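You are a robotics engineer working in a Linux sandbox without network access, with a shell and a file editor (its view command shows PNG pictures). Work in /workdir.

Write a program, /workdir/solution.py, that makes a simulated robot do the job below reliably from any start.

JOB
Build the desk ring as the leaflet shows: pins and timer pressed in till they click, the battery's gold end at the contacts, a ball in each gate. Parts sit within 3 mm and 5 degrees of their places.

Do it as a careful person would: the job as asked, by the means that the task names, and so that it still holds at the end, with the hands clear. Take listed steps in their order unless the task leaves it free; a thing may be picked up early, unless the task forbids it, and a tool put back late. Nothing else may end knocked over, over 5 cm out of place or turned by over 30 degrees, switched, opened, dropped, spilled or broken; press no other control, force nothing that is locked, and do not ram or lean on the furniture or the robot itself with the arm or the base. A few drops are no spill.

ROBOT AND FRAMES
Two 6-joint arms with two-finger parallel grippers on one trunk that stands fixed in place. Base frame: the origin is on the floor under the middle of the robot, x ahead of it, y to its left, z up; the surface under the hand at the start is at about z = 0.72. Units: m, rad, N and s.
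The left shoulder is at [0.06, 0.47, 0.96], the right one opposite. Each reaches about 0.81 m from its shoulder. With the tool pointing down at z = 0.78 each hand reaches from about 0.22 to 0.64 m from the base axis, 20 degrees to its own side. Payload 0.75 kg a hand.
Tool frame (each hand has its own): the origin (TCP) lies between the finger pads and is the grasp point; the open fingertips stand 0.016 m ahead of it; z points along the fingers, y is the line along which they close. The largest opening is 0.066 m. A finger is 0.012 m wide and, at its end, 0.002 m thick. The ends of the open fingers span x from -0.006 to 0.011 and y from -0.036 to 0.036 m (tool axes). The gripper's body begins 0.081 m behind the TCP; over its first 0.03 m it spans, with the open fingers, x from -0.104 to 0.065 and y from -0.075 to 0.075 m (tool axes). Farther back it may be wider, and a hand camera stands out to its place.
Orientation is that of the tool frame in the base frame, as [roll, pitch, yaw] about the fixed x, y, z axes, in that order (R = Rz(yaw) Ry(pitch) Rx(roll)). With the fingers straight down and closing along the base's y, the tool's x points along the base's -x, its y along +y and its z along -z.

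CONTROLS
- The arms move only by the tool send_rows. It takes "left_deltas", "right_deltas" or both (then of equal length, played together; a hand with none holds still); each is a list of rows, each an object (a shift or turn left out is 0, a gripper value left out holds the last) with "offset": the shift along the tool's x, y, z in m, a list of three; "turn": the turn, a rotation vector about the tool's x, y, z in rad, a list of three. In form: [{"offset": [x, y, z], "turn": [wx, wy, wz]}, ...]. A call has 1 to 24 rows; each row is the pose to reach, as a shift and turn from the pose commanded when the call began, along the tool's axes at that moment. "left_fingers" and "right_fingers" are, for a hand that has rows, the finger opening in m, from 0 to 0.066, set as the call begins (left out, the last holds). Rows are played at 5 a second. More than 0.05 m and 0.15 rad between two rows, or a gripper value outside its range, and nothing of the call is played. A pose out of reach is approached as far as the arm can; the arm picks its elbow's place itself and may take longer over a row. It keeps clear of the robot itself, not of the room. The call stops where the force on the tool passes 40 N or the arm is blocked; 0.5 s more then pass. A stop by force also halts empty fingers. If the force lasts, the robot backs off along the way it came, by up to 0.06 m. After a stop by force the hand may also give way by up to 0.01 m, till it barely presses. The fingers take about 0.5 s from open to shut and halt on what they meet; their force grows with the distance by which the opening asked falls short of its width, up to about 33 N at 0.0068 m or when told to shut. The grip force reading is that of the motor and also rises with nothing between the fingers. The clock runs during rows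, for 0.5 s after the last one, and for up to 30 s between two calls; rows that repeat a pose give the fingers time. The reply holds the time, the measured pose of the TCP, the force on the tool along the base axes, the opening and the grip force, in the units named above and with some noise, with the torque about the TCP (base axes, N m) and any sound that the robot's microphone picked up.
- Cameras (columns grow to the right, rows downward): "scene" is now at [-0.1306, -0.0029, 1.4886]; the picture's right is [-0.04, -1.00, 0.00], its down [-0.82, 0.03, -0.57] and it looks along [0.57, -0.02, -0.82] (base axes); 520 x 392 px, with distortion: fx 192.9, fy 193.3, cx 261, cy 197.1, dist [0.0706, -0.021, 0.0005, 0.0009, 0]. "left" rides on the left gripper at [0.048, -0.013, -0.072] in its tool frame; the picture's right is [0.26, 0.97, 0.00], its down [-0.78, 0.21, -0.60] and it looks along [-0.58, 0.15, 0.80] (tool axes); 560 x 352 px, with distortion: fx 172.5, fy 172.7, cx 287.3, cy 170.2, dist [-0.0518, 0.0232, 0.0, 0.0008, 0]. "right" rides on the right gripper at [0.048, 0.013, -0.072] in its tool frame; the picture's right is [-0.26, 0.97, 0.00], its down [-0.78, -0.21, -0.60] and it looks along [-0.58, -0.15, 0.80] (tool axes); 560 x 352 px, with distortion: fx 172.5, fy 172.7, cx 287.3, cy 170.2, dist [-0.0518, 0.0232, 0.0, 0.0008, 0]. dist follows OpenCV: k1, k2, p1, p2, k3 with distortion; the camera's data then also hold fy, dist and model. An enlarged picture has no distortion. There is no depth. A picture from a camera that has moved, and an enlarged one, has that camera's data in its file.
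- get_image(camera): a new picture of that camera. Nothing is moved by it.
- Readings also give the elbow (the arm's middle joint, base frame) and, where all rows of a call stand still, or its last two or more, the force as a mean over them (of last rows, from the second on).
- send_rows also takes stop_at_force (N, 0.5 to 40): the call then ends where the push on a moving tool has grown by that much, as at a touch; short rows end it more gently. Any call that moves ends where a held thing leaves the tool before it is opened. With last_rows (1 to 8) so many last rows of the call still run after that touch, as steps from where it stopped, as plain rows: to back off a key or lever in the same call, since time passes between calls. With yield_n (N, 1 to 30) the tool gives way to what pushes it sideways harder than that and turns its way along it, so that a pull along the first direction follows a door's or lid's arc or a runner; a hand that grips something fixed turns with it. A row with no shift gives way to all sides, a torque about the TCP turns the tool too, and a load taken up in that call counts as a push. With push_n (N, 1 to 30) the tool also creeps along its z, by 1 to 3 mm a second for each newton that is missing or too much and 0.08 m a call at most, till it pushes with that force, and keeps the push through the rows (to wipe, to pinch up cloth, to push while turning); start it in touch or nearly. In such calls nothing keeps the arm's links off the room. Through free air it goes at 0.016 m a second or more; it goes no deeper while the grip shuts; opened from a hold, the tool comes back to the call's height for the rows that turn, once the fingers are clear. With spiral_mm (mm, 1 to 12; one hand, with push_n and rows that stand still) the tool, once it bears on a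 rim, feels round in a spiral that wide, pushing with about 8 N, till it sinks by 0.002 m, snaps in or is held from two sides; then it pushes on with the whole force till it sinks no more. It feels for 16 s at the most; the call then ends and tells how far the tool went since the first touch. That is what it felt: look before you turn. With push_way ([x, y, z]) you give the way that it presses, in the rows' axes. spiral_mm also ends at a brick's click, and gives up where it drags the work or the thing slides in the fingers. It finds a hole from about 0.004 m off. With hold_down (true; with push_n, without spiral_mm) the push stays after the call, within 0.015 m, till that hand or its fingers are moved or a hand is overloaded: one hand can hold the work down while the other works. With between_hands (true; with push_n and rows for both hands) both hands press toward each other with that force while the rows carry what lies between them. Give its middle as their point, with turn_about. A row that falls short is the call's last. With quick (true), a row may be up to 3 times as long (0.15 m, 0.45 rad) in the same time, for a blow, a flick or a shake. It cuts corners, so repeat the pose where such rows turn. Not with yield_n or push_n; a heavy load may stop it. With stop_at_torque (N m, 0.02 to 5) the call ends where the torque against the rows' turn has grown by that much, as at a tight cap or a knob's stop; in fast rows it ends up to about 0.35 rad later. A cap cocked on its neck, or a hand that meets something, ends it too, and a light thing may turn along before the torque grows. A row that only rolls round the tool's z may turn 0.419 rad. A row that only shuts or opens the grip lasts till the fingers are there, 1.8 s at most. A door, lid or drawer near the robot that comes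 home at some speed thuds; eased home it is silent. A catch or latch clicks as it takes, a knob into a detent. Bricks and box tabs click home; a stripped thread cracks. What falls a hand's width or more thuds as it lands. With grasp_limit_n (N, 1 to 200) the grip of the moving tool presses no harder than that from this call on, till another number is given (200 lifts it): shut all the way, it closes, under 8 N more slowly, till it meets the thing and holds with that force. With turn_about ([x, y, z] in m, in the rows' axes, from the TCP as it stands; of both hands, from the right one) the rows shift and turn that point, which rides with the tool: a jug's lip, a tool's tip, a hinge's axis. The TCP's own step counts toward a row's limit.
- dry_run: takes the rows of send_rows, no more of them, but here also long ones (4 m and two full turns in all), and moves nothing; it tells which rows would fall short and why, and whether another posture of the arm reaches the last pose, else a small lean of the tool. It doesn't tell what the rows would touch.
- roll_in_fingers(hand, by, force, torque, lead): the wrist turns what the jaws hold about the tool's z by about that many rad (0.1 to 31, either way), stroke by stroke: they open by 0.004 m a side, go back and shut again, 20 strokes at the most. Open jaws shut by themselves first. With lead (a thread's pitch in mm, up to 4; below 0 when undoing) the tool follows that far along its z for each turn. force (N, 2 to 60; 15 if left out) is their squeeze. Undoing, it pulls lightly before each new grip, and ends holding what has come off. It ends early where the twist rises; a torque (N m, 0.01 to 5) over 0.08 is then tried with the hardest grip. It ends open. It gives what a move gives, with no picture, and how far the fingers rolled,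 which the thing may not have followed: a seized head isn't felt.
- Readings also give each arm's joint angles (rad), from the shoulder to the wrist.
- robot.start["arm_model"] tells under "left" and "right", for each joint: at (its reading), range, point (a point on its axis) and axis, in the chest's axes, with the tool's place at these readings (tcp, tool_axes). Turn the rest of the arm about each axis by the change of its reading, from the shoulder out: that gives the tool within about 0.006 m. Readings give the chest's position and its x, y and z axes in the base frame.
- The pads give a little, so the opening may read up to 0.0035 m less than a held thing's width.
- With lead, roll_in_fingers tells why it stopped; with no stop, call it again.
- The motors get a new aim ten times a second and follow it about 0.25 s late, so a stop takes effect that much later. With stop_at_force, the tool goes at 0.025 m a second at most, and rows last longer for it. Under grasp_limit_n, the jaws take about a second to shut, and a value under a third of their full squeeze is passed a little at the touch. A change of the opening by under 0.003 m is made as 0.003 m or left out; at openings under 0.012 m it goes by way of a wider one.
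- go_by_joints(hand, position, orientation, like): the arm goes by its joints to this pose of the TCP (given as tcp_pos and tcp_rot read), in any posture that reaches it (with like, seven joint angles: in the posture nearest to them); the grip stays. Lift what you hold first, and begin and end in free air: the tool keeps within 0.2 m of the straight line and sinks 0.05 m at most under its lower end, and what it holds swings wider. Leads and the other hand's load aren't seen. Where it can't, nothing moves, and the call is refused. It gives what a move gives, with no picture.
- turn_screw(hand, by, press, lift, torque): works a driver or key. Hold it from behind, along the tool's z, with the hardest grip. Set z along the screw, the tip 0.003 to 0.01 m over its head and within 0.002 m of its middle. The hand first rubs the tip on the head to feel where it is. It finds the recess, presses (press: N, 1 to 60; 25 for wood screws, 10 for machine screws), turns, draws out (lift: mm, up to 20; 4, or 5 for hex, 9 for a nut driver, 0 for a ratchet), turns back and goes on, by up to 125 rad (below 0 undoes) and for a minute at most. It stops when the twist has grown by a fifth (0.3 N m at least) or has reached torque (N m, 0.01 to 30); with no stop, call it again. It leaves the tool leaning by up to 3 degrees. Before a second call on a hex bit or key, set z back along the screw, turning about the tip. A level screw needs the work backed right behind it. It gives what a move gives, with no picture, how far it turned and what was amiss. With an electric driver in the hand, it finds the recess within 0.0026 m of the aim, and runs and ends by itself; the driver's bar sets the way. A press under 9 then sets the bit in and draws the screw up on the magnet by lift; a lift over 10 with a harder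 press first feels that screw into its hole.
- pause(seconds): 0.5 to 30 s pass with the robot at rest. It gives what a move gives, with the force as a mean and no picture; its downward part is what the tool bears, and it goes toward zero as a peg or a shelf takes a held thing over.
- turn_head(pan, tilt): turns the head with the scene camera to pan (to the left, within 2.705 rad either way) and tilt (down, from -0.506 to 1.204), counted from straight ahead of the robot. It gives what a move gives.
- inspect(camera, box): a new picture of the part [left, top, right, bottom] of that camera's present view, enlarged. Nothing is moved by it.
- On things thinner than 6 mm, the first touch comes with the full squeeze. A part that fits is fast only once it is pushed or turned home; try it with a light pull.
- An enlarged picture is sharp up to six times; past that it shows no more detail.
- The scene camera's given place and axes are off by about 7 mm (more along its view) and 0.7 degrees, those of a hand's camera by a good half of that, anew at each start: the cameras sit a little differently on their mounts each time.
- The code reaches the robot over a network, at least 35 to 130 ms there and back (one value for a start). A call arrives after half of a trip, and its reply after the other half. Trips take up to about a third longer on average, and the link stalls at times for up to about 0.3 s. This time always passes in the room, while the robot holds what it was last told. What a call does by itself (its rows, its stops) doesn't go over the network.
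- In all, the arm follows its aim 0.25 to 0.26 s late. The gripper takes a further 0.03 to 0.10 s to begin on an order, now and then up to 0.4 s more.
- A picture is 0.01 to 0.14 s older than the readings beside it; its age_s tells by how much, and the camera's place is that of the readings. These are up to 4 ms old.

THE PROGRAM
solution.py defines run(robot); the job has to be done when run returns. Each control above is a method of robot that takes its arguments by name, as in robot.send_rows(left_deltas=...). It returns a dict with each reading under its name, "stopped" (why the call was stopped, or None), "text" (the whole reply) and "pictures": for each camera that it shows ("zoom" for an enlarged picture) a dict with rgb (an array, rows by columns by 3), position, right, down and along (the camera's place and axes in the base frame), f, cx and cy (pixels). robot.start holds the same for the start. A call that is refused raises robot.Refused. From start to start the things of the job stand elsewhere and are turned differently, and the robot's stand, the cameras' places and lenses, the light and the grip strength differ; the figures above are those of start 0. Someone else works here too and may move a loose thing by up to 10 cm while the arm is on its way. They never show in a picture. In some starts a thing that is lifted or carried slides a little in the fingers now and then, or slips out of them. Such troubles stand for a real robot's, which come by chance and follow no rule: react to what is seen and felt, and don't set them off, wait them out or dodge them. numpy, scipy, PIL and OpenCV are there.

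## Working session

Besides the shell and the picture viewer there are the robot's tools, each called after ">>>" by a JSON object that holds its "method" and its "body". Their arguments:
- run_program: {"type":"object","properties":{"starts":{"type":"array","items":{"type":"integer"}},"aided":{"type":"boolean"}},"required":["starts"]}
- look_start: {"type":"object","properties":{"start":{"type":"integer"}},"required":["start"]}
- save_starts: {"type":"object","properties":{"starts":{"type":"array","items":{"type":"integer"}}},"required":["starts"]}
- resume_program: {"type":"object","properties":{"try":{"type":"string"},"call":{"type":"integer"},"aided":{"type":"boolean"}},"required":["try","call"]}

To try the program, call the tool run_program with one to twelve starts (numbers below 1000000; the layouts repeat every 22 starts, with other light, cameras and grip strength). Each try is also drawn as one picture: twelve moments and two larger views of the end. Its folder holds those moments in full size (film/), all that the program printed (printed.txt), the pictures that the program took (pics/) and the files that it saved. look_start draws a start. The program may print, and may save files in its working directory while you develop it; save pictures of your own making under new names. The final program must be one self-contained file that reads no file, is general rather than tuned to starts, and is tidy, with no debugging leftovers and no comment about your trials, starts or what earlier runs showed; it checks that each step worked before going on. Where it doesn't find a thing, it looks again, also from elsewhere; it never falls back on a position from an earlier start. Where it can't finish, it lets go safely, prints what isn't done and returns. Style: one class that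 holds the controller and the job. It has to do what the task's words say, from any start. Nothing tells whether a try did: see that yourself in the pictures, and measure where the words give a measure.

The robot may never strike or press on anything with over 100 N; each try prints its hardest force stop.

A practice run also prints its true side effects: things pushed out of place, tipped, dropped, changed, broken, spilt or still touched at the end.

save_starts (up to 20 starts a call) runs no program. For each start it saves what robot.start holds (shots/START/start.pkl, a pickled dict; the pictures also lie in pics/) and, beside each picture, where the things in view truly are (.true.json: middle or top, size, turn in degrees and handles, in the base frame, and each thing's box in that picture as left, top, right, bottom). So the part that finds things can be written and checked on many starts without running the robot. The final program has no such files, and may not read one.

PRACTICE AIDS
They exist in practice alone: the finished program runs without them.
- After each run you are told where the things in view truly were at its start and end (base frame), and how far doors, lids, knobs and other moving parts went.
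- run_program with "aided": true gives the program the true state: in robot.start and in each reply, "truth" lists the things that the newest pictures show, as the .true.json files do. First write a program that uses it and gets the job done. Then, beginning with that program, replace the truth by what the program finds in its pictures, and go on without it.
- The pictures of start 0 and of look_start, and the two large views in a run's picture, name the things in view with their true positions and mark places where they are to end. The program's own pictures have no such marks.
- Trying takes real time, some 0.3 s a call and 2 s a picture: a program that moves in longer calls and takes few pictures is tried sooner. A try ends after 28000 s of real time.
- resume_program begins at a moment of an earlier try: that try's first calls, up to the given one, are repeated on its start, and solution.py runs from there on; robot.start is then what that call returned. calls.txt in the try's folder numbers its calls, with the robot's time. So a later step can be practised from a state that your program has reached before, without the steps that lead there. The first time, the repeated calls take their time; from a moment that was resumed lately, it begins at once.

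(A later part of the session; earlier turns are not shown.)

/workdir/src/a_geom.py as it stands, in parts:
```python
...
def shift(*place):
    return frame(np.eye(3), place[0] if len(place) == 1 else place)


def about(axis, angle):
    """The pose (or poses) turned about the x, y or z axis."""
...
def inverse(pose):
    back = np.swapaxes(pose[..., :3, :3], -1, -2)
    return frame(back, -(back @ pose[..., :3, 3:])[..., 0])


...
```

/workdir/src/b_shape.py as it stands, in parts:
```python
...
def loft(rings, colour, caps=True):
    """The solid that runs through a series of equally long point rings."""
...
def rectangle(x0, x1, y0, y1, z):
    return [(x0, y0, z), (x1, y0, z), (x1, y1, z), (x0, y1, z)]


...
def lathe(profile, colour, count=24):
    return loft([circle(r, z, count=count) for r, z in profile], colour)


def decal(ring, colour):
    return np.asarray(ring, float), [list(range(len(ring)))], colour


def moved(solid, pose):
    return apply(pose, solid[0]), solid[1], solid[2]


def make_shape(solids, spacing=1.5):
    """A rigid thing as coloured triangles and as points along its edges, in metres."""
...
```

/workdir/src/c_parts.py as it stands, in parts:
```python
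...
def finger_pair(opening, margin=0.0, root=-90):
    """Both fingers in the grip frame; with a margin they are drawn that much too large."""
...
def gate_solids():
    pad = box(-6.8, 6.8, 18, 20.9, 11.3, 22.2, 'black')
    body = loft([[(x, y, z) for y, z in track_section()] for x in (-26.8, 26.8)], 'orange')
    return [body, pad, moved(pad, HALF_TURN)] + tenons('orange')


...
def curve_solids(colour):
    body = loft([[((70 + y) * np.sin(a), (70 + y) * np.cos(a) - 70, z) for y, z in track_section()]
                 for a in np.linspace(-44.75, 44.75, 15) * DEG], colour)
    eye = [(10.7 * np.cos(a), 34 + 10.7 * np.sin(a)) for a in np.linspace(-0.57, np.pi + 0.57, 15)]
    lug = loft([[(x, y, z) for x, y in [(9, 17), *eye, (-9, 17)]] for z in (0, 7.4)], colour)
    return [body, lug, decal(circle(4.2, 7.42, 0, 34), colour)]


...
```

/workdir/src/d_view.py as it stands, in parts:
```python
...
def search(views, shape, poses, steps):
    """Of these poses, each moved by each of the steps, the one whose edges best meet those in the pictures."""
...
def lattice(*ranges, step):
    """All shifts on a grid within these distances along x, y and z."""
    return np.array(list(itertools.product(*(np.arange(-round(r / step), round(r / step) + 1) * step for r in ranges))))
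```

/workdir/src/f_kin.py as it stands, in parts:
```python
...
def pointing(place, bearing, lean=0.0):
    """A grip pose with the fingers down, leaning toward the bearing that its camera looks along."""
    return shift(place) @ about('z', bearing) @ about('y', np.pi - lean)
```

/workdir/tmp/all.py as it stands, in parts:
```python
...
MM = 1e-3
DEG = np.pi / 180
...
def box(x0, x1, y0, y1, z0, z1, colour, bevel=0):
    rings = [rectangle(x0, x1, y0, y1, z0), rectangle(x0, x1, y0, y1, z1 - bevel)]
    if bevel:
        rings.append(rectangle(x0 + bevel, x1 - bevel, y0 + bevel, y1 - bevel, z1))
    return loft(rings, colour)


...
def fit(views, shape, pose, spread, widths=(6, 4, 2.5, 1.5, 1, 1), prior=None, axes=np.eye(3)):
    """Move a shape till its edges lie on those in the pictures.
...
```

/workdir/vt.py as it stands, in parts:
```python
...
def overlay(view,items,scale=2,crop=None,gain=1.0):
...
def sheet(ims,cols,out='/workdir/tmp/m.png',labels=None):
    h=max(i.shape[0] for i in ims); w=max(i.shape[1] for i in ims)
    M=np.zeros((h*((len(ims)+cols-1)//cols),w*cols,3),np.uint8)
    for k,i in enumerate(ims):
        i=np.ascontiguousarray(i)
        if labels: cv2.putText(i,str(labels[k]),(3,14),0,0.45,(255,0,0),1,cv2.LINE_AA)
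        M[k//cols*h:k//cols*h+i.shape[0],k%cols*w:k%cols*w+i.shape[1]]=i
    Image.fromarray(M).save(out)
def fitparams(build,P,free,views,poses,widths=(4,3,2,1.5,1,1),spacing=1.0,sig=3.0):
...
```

>>> {"method": "run_program", "body": {"starts": [0], "aided": true}}

```text
start 0: the program ran to its end; ended at 564 s after 308 calls; force stops 0; side effects: none; picture: runs/011_start0/film.png
truly, at the start (base frame, m): ring board middle [0.513, -0.058, 0.732], turned -88.0 degrees; coil block middle [0.663, -0.323, 0.743], turned -24.0 degrees; gate block middle [0.507, -0.302, 0.735], turned -94.0 degrees; coil block middle [0.492, -0.413, 0.743], turned -90.0 degrees; gate block middle [0.652, -0.475, 0.735], turned 59.0 degrees; grey ring curve middle [0.354, 0.29, 0.734], turned 103.0 degrees; green ring curve middle [0.479, 0.17, 0.734], turned -97.0 degrees; grey ring curve middle [0.705, 0.232, 0.734], turned 6.0 degrees; green ring curve middle [0.541, 0.366, 0.734], turned 66.0 degrees; runner ball middle [0.332, -0.289, 0.728], turned 8.0 degrees; battery pack middle [0.576, 0.151, 0.729], turned -41.0 degrees; ring pin middle [0.416, -0.233, 0.74], turned -89.0 degrees; ring pin middle [0.581, -0.296, 0.728], turned -145.0 degrees; ring pin middle [0.418, -0.329, 0.74], turned -89.0 degrees; ring pin middle [0.419, -0.377, 0.74], turned -89.0 degrees; lap timer middle [0.344, -0.482, 0.731], turned 28.0 degrees
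truly, at the end (base frame, m): ring board middle [0.513, -0.058, 0.732], turned -88.0 degrees; coil block middle [0.663, -0.323, 0.743], turned -24.0 degrees; gate block middle [0.508, -0.302, 0.735], turned -95.0 degrees; coil block middle [0.494, -0.412, 0.743], turned -90.0 degrees; gate block middle [0.652, -0.475, 0.735], turned 59.0 degrees; grey ring curve middle [0.354, 0.29, 0.734], turned 103.0 degrees; green ring curve middle [0.481, 0.173, 0.734], turned -94.0 degrees; grey ring curve middle [0.705, 0.232, 0.734], turned 6.0 degrees; green ring curve middle [0.541, 0.366, 0.734], turned 66.0 degrees; runner ball middle [0.308, -0.24, 0.728], turned 101.0 degrees; runner ball middle [0.332, -0.289, 0.728], turned 8.0 degrees; battery pack middle [0.578, 0.152, 0.729], turned -41.0 degrees; ring pin middle [0.416, -0.233, 0.74], turned -89.0 degrees; ring pin middle [0.418, -0.329, 0.74], turned -89.0 degrees; ring pin middle [0.419, -0.377, 0.74], turned -89.0 degrees; lap timer middle [0.344, -0.484, 0.731], turned 28.0 degrees
cam 0.97
right [np.float64(0.77), np.float64(0.8), np.float64(0.79), np.float64(0.79)] [-0.7  1.1  0.   1.  -5.5 -1.8 -1.7  0.  -1.1] [np.float64(1.3), np.float64(0.3), np.float64(0.5), np.float64(0.4)]
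cam 0.98
left [np.float64(0.75), np.float64(0.77), np.float64(0.77), np.float64(0.8)] [  2.    1.1  -0.1 -23.7  25.9   1.9   1.4  -4.4  -1.3] [np.float64(0.8), np.float64(0.4), np.float64(0.5), np.float64(0.4)]
gate block [-0.8  0.3 -1.1] [-0.   0.3 -0.2] [-0.2 -0.7  2.2] 0.0579
 [0.3 0.8 0.1] [0.  0.1 0.1] [1.4 0.7 1.9] 0.0579
 [ 0.6  0.7 -0.1] [0.  0.1 0.1] [-1.3  0.   0.5] 0.0406
LEEWAY [ 0.6582  0.2874  1.9836  2.1613  0.5773 -2.4089]
put [ 0.3  0.1 -0. ] [-0.1 -0.1 -0.1] [-3.7 -1.8  1.4] 0.0406
coil block [-0.9 -0.1 -0.2] [ 0.1 -0.1  0. ] [1.3 0.7 0.8] 0.0547
 [1.3 0.4 0.7] [-0.  -0.4 -0.1] [-0.8 -0.6  1.9] 0.0547
 [1.2 0.8 0.4] [ 0.  -0.3  0. ] [0.5 0.4 0.5] 0.0314
LEEWAY [ 0.6582  0.2874  1.9836  2.1613  0.5773 -2.4089]
put [-0.9 -0.4  2.5] [-0.1  0.2 -0.1] [-3.5 -1.1  6.5] 0.031
lap timer [-0.1  0.5  1. ] [-0.  -0.2 -0.1] [ 1.8 -0.1  2.3] 0.056
 [1.3 0.2 1. ] [-0.1 -0.4 -0.1] [-2.6  0.3  2. ] 0.056
 [1.4 0.1 0.9] [-0.1 -0.4 -0.1] [-1.  -0.7  1. ] 0.0349
LEEWAY [ 0.6582  0.2874  1.9836  2.1613  0.5773 -2.4089]
put [-0.5 -0.6  0.1] [0.1 0.1 0.1] [-2.4 -0.7  2.7] 0.0349
ring pin [-0.5 -0.2  0.5] [ 0.1 -0.3 -0. ] [ 0.5 -0.3  1.2] 0.0339
 [-0.1  0.2 -0.1] [-0.  -0.2  0. ] [-2.1 -0.7  0.7] 0.0339
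 [-0.2  0.9  0. ] [ 0.2 -0.1  0.1] [-1.1 -1.   0.1] 0.0144
LEEWAY [ 0.6582  0.2874  1.9836  2.1613  0.5773 -2.4089]
put [-0.8 -0.3 -0.3] [-0.2  0.1 -0.2] [-1.5 -0.4  1.3] 0.0144
green ring curve [-0.2  0.1 -0.5] [ 0.1 -0.  -0.1] [ 1.  -1.6  1.1] 0.056
 [ 0.5 -0.5 -1. ] [-0.1 -0.2 -0.1] [ 0.9 -0.6  0.8] 0.056
 [ 0.4 -0.5 -1. ] [-0.2 -0.2 -0.1] [ 2.1 -0.9  0.2] 0.0362
LEEWAY [ 0.6513  0.2738  2.0049  2.1901  0.5528 -2.4208]
put [-0.3  0.5  0.9] [ 0.1  0.3 -0.1] [-2.9  1.8  5.2] 0.0358
battery pack [-0.3  1.  -1.4] [0.3 0.3 0.1] [ 0.5 -0.7  0.8] 0.0442
 [ 2.6 -1.3  1.4] [-0.2 -0.5  0. ] [-1.   0.2  0.8] 0.0442
 [ 2.4 -1.4  1.1] [-0.3 -0.4 -0. ] [ 0.3 -0.2  0.7] 0.025
LEEWAY [ 0.6513  0.2738  2.0049  2.1901  0.5528 -2.4208]
put [ 0.5 -0.2  2.1] [-0.2 -0.  -0. ] [-2.9  1.4  2.7] 0.025
```

```bash
cd /workdir; cat >> vt.py <<'EOF'
def loadviews(f):
    V=pickle.load(open(f,'rb'))['views']
    for d in V:
        v=Record(**d['view'],hiding=[(make_shape(finger_pair(d['w'][h]/MM,1),100),d['grip'][h]) for h in d['grip']])
        v.tone=cv2.GaussianBlur(v.rgb.astype(np.float32),(0,0),.6); d['v']=v
    return V
def gam(im,g=1.5): return np.clip(255*(im/255.)**(1/g),0,255).astype(np.uint8)
EOF
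cat > tmp/t.py <<'EOF'
exec(open('/workdir/vt.py').read())
V=loadviews('runs/011_start0/log.pkl')
U=[(i,d) for i,d in enumerate(V) if d['tag'].endswith('under')]
print([(i,d['tag']) for i,d in enumerate(V) if not d['tag'].endswith('wide')])
sheet([gam(d['v'].rgb) for i,d in U[:12]],3,labels=[i for i,d in U[:12]])
sheet([gam(d['v'].rgb) for i,d in U[12:]],3,'tmp/m2.png',labels=[i for i,d in U[12:]])
EOF
python3 tmp/t.py
```

```text
[(1, 'gate block pre'), (2, 'gate block held'), (4, 'gate block under'), (6, 'gate block under'), (8, 'gate block under'), (10, 'gate block under'), (12, 'coil block pre'), (13, 'coil block held'), (15, 'coil block under'), (17, 'coil block under'), (19, 'coil block under'), (21, 'coil block under'), (23, 'lap timer pre'), (24, 'lap timer held'), (26, 'lap timer under'), (28, 'lap timer under'), (30, 'lap timer under'), (32, 'lap timer under'), (34, 'ring pin pre'), (35, 'ring pin held'), (37, 'ring pin under'), (39, 'ring pin under'), (41, 'ring pin under'), (43, 'ring pin under'), (45, 'green ring curve pre'), (46, 'green ring curve held'), (48, 'green ring curve under'), (50, 'green ring curve under'), (52, 'green ring curve under'), (54, 'green ring curve under'), (56, 'battery pack pre'), (57, 'battery pack held'), (59, 'battery pack under'), (61, 'battery pack under'), (63, 'battery pack under'), (65, 'battery pack under'), (67, 'runner ball'), (69, 'runner ball'), (71, 'runner ball'), (73, 'ring pin'), (75, 'ring pin'), (77, 'ring pin'), (79, 'tray'), (81, 'tray'), (83, 'tray'), (85, 'tray'), (87, 'tray'), (89, 'tray'), (91, 'tray'), (93, 'tray'), (95, 'tray')]
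```

View /workdir/tmp/m.png

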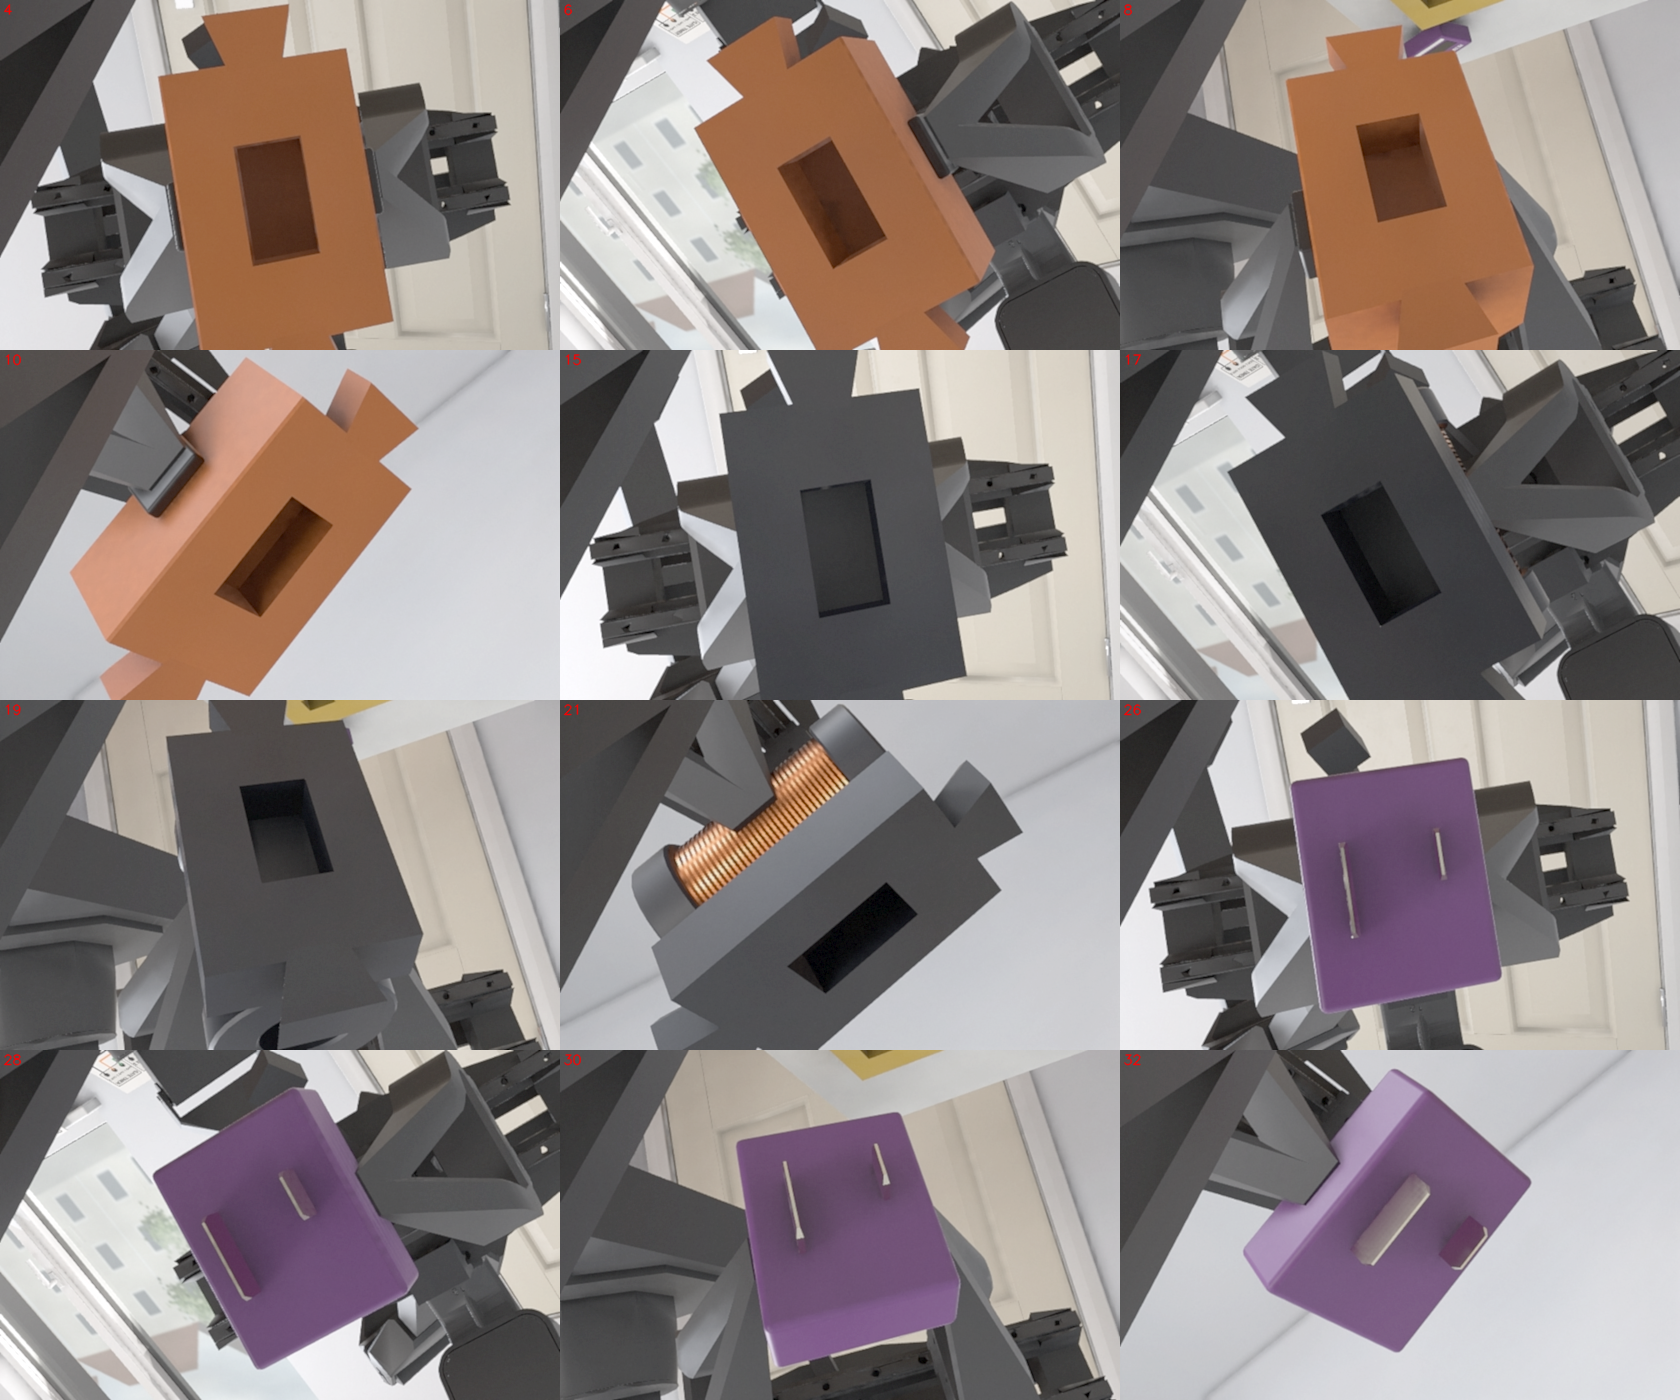

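View /workdir/tmp/m2.png

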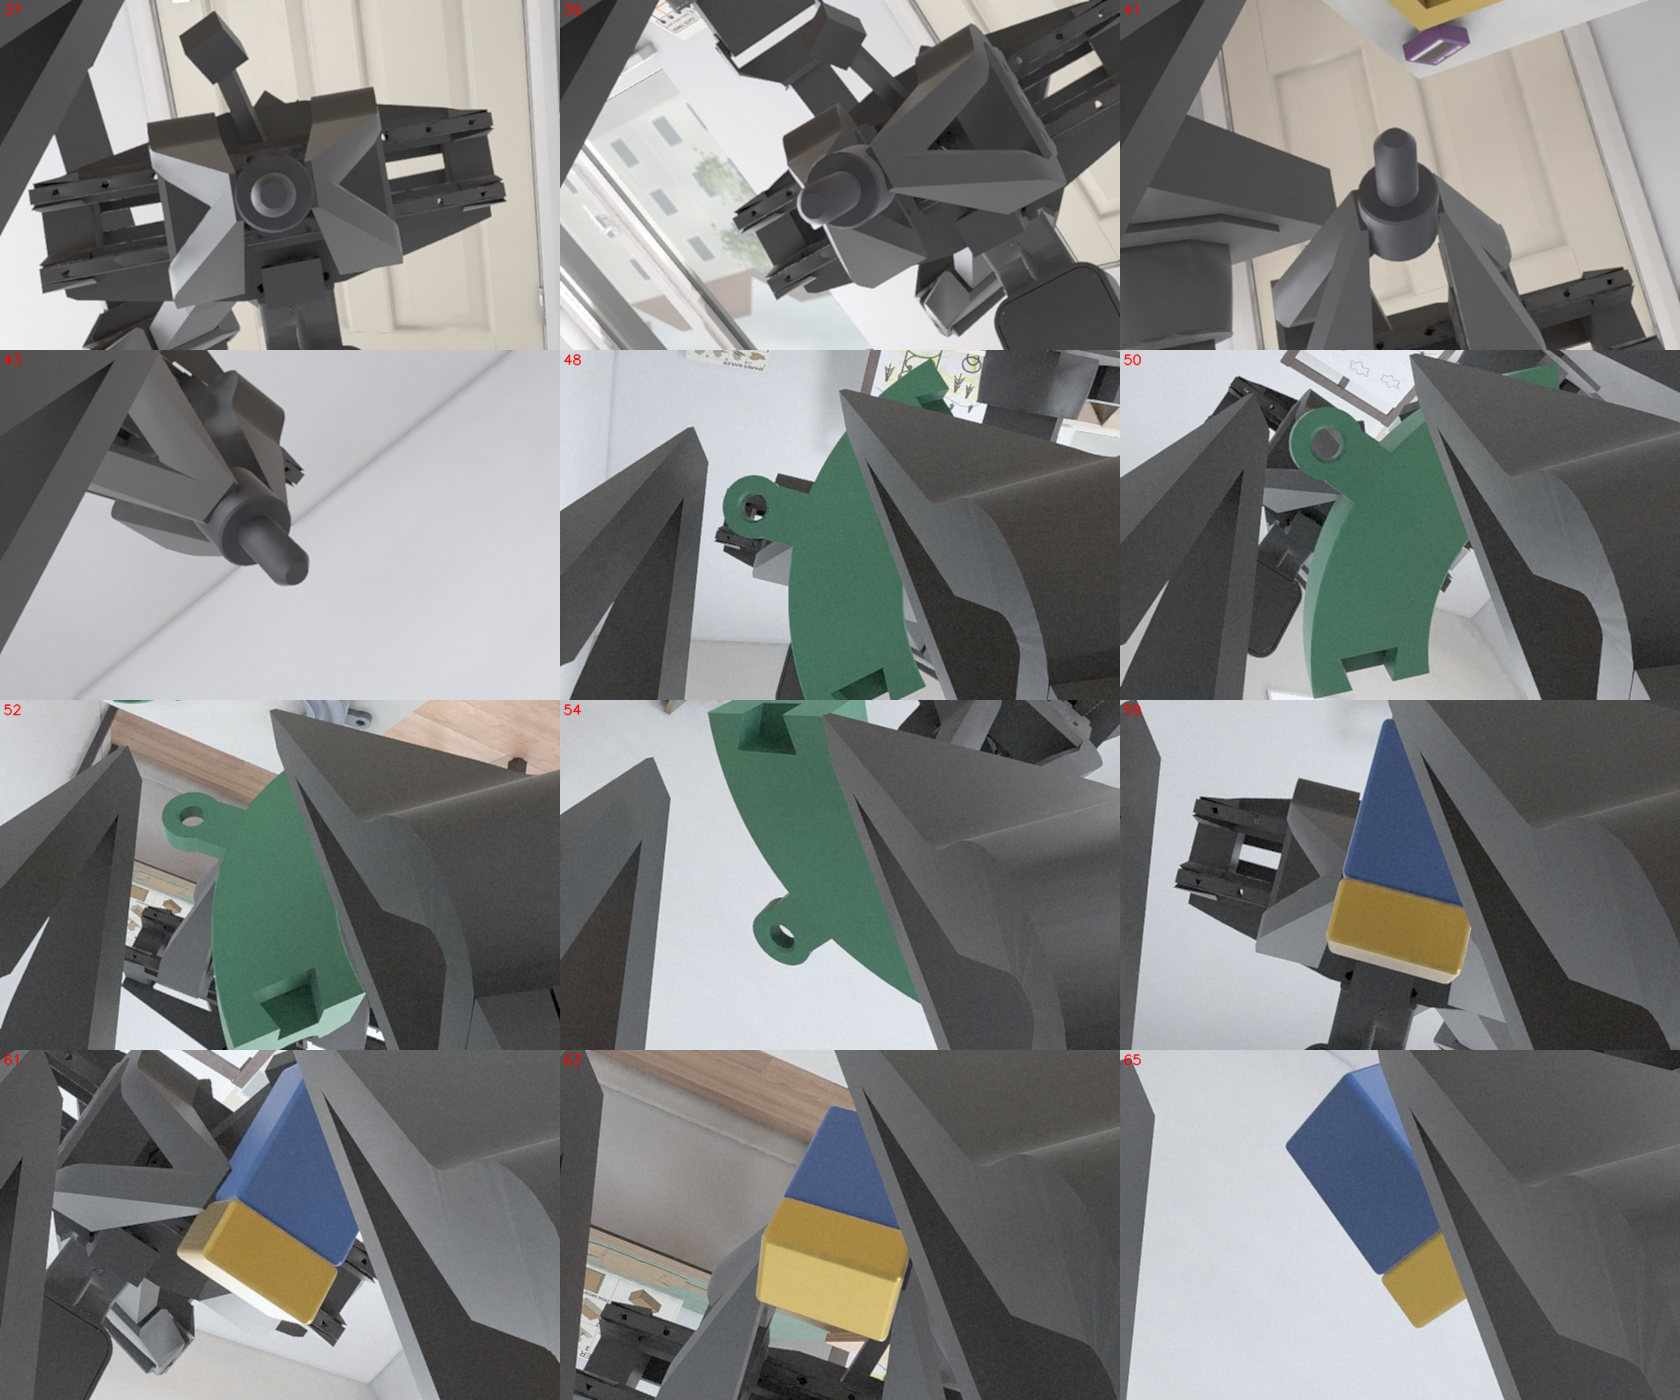

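```bash
cd /workdir; cat > tmp/t.py <<'EOF'
exec(open('/workdir/vt.py').read())
V=loadviews('runs/011_start0/log.pkl')
I=[2,13,24,35,46,57,56,34,67,69,73,75,78,84,85]
sheet([gam(V[i]['v'].rgb,1.3) for i in I],3,labels=I)
print([t for t in V[84]['truth'] if t['name'] in('pin holder','ring pin','battery pack','lap timer')])
EOF
python3 tmp/t.py
```

```text
[{'name': 'battery pack', 'centre': [0.578, 0.152, 0.729], 'size': [0.048, 0.026, 0.018], 'yaw': -41.0, 'tilt': 0, 'foot_top_z': [0.72, 0.738]}, {'name': 'ring pin', 'centre': [0.416, -0.233, 0.74], 'size': [0.016, 0.016, 0.033], 'yaw': -89.0, 'tilt': 0, 'foot_top_z': [0.723, 0.756]}, {'name': 'ring pin', 'centre': [0.581, -0.296, 0.728], 'size': [0.016, 0.016, 0.033], 'yaw': -145.0, 'tilt': 90, 'foot_top_z': [0.72, 0.736]}, {'name': 'ring pin', 'centre': [0.418, -0.329, 0.74], 'size': [0.016, 0.016, 0.033], 'yaw': -89.0, 'tilt': 0, 'foot_top_z': [0.723, 0.756]}, {'name': 'ring pin', 'centre': [0.419, -0.377, 0.74], 'size': [0.016, 0.016, 0.033], 'yaw': -89.0, 'tilt': 0, 'foot_top_z': [0.723, 0.756]}]
```

View /workdir/tmp/m.png

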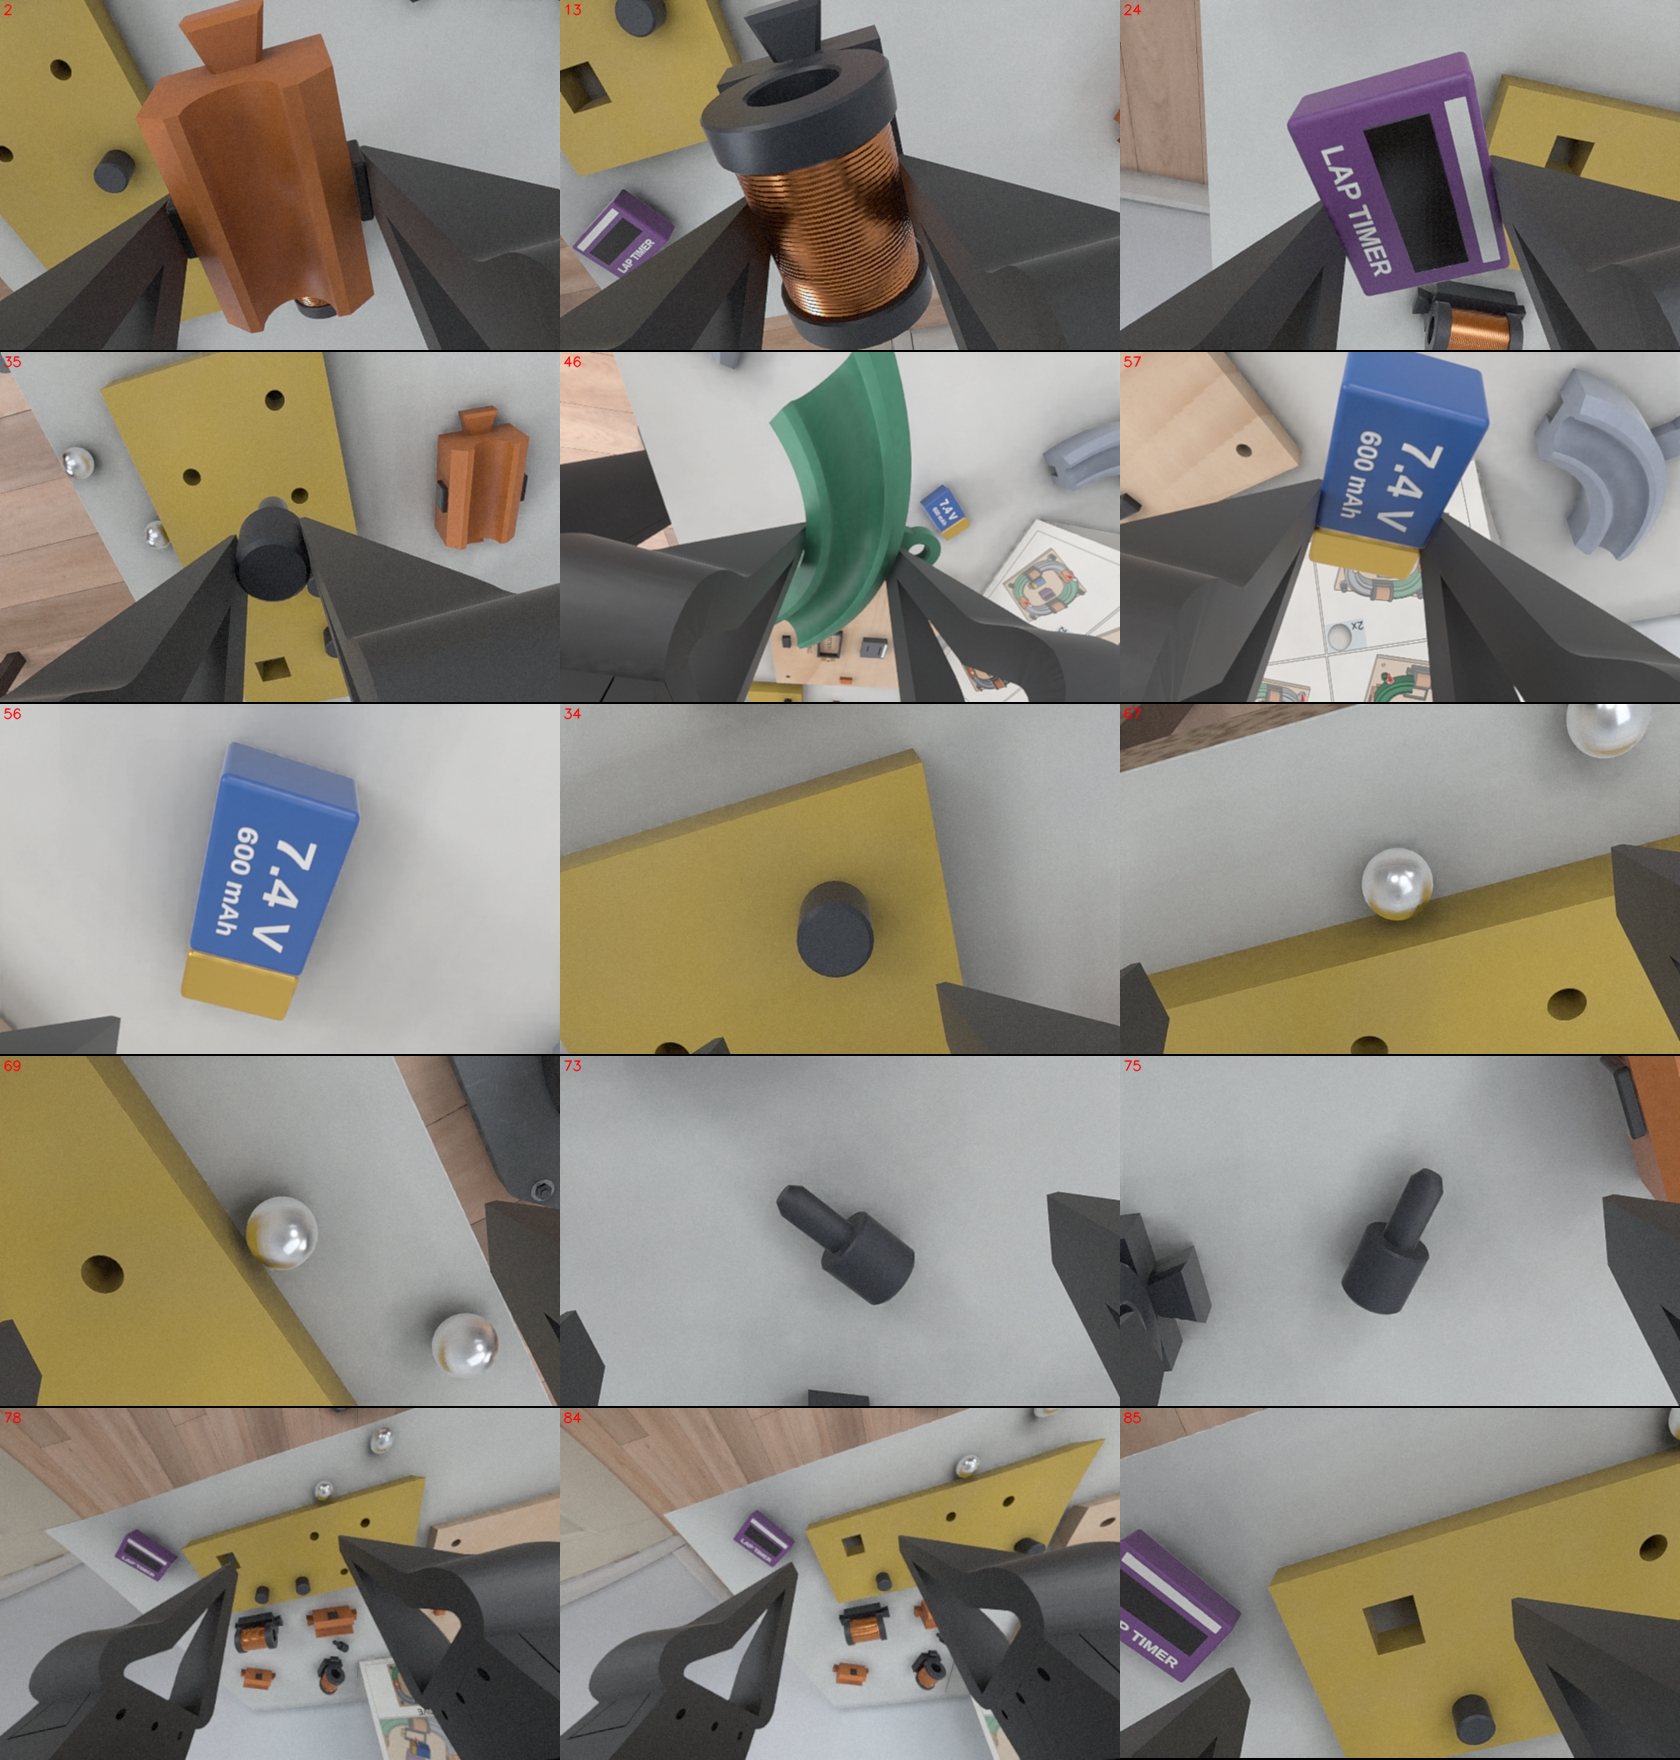

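```bash
cd /workdir; cat > tmp/f9.py <<'EOF'
exec(open('/workdir/vt.py').read())
V=loadviews('runs/011_start0/log.pkl')
def gate(P): return gate_solids()+[decal(rectangle(-P['a'],P['a'],-P['b'],P['b'],-.02)[::-1],'x')]
def timer(P):
    bl=lambda x0,x1,y: loft([rectangle(x0+b,x1-b,y-t,y+t,z) for z,b,t in((0,P['b'],P['t0']),(P['bz'],0,P['t']),(P['z0'],0,P['t']))],'x')
    return [box(-P['L'],P['L'],-P['W'],P['W'],P['z0'],P['H'],'p'),decal(rectangle(-P['dx'],P['dx'],P['d0'],P['d1'],P['H']+.05),'b'),decal(rectangle(-P['sx'],P['sx'],P['s0'],P['s1'],P['H']+.05),'w'),bl(P['a0'],P['a1'],P['ay']),bl(P['c0'],P['c1'],P['cy'])]
def pin(P): return [lathe([(P['t'],0),(P['r'],P['tz']),(P['r'],P['z']),(P['R'],P['z']),(P['R'],P['H']-P['c']),(P['R']-P['c'],P['H'])],'b')]
def batt(P): return [box(-P['L'],P['g'],-P['W'],P['W'],0,P['H'],'b'),box(P['g'],P['L'],-P['W'],P['W'],0,P['H'],'g')]
def curve(P):
    s=decal([(0,-P['a'],-.02),(0,P['a'],-.02),(-P['d'],P['b'],-.02),(-P['d'],-P['b'],-.02)][::-1],'x')
    E=shift(0,-70,0)@about('z',-44.75*DEG)@shift(0,70,0)
    s=moved(s,E); s2=(s[0][::-1]*(-1,1,1),s[1],'x')
    return curve_solids('g')+[s,s2]
def run(name,build,P,free,idx,held,h,off):
    S=make_shape(build(P),1); d=V[held]; G=d['grip'][h]; ims=[]
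    cands=[G@inverse(pointing(off,b,t)) for b in(0,np.pi) for t in(0,.15,-.15,.3,-.3)]
    fs=[fit([d['v']],S,X,[.002]*3+[.03]*3) for X in cands]; f=max(fs,key=lambda f:f.quality); L=inverse(G)@f.pose
    poses=[]
    for i in idx:
        X=V[i]['grip'][h]@L; X=search([V[i]['v']],S,[X],lattice(.005,.005,.005,step=.001)); poses.append(fit([V[i]['v']],S,X,[.003]*3+[.03]*3).pose)
    P,poses=fitparams(build,P,free,[V[i]['v'] for i in idx],poses,(6,5,4,3,2,1.5,1,1),sig=1.5)
    S=make_shape(build(P),1)
    return [overlay(V[i]['v'],[(S,X)],1,None,1.5) for i,X in zip(idx,poses)]
I=[]
I+=run('gate',gate,dict(a=11.3,b=6.3),['a','b'],[4,6,8,10],2,'right',(0,0,.029))[:1]
P=dict(L=23,W=18,z0=7.55,H=23,dx=18.3,d0=-4,d1=9,sx=19.5,s0=12,s1=16.2,b=1,bz=1.5,t0=.3,t=.7,a0=-9,a1=9,ay=8.5,c0=-9,c1=1,cy=-9.4)
I+=run('timer',timer,P,[k for k in P if k not in('L',)],[24,26,28,30,32],24,'right',(0,0,.028))
P=dict(t=2.5,r=3.9,tz=3,z=17,R=8,H=33,c=.6)
I+=run('pin',pin,P,[k for k in P if k!='R'],[35,37,39,41,43],35,'right',(0,0,.037))
P=dict(L=24,W=13,H=18,g=13)
I+=run('batt',batt,P,['W','H','g'],[57,59,61,63,65],57,'left',(0,0,.024))[:2]
P=dict(a=5.3,b=8.7,d=10.3)
I+=run('curve',curve,P,list(P),[48,50,52,54],46,'left',(0,0,.028))[1:3]
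sheet(I,3)
EOF
python3 tmp/f9.py
```

```text
[0.8, 0.76, 0.73, 0.73] a=11.34(0.01) b=6.31(0.01)
[0.88, 0.67, 0.59, 0.66, 0.75] W=17.89(0.01) z0=7.45(0.05) H=22.54(0.06) dx=18.30(0.04) d0=-4.24(0.03) d1=8.81(0.03) sx=19.66(0.06) s0=11.87(0.03) s1=15.90(0.03) b=1.04(0.05) bz=2.24(0.18) t0=0.30(0.02) t=0.31(0.02) a0=-9.01(0.05) a1=9.36(0.05) ay=8.82(0.02) c0=-8.99(0.06) c1=1.14(0.05) cy=-9.27(0.03)
[0.74, 0.74, 0.73, 0.73, 0.68] t=2.50(0.02) r=4.13(0.01) tz=3.20(0.12) z=15.98(0.13) H=30.36(0.30) c=0.05(0.05)
[0.62, 0.71, 0.71, 0.8, 0.72] W=12.07(0.04) H=15.82(0.10) g=12.47(0.04)
[0.75, 0.72, 0.45, 0.69] a=5.82(0.07) b=9.24(0.07) d=10.18(0.03)
```

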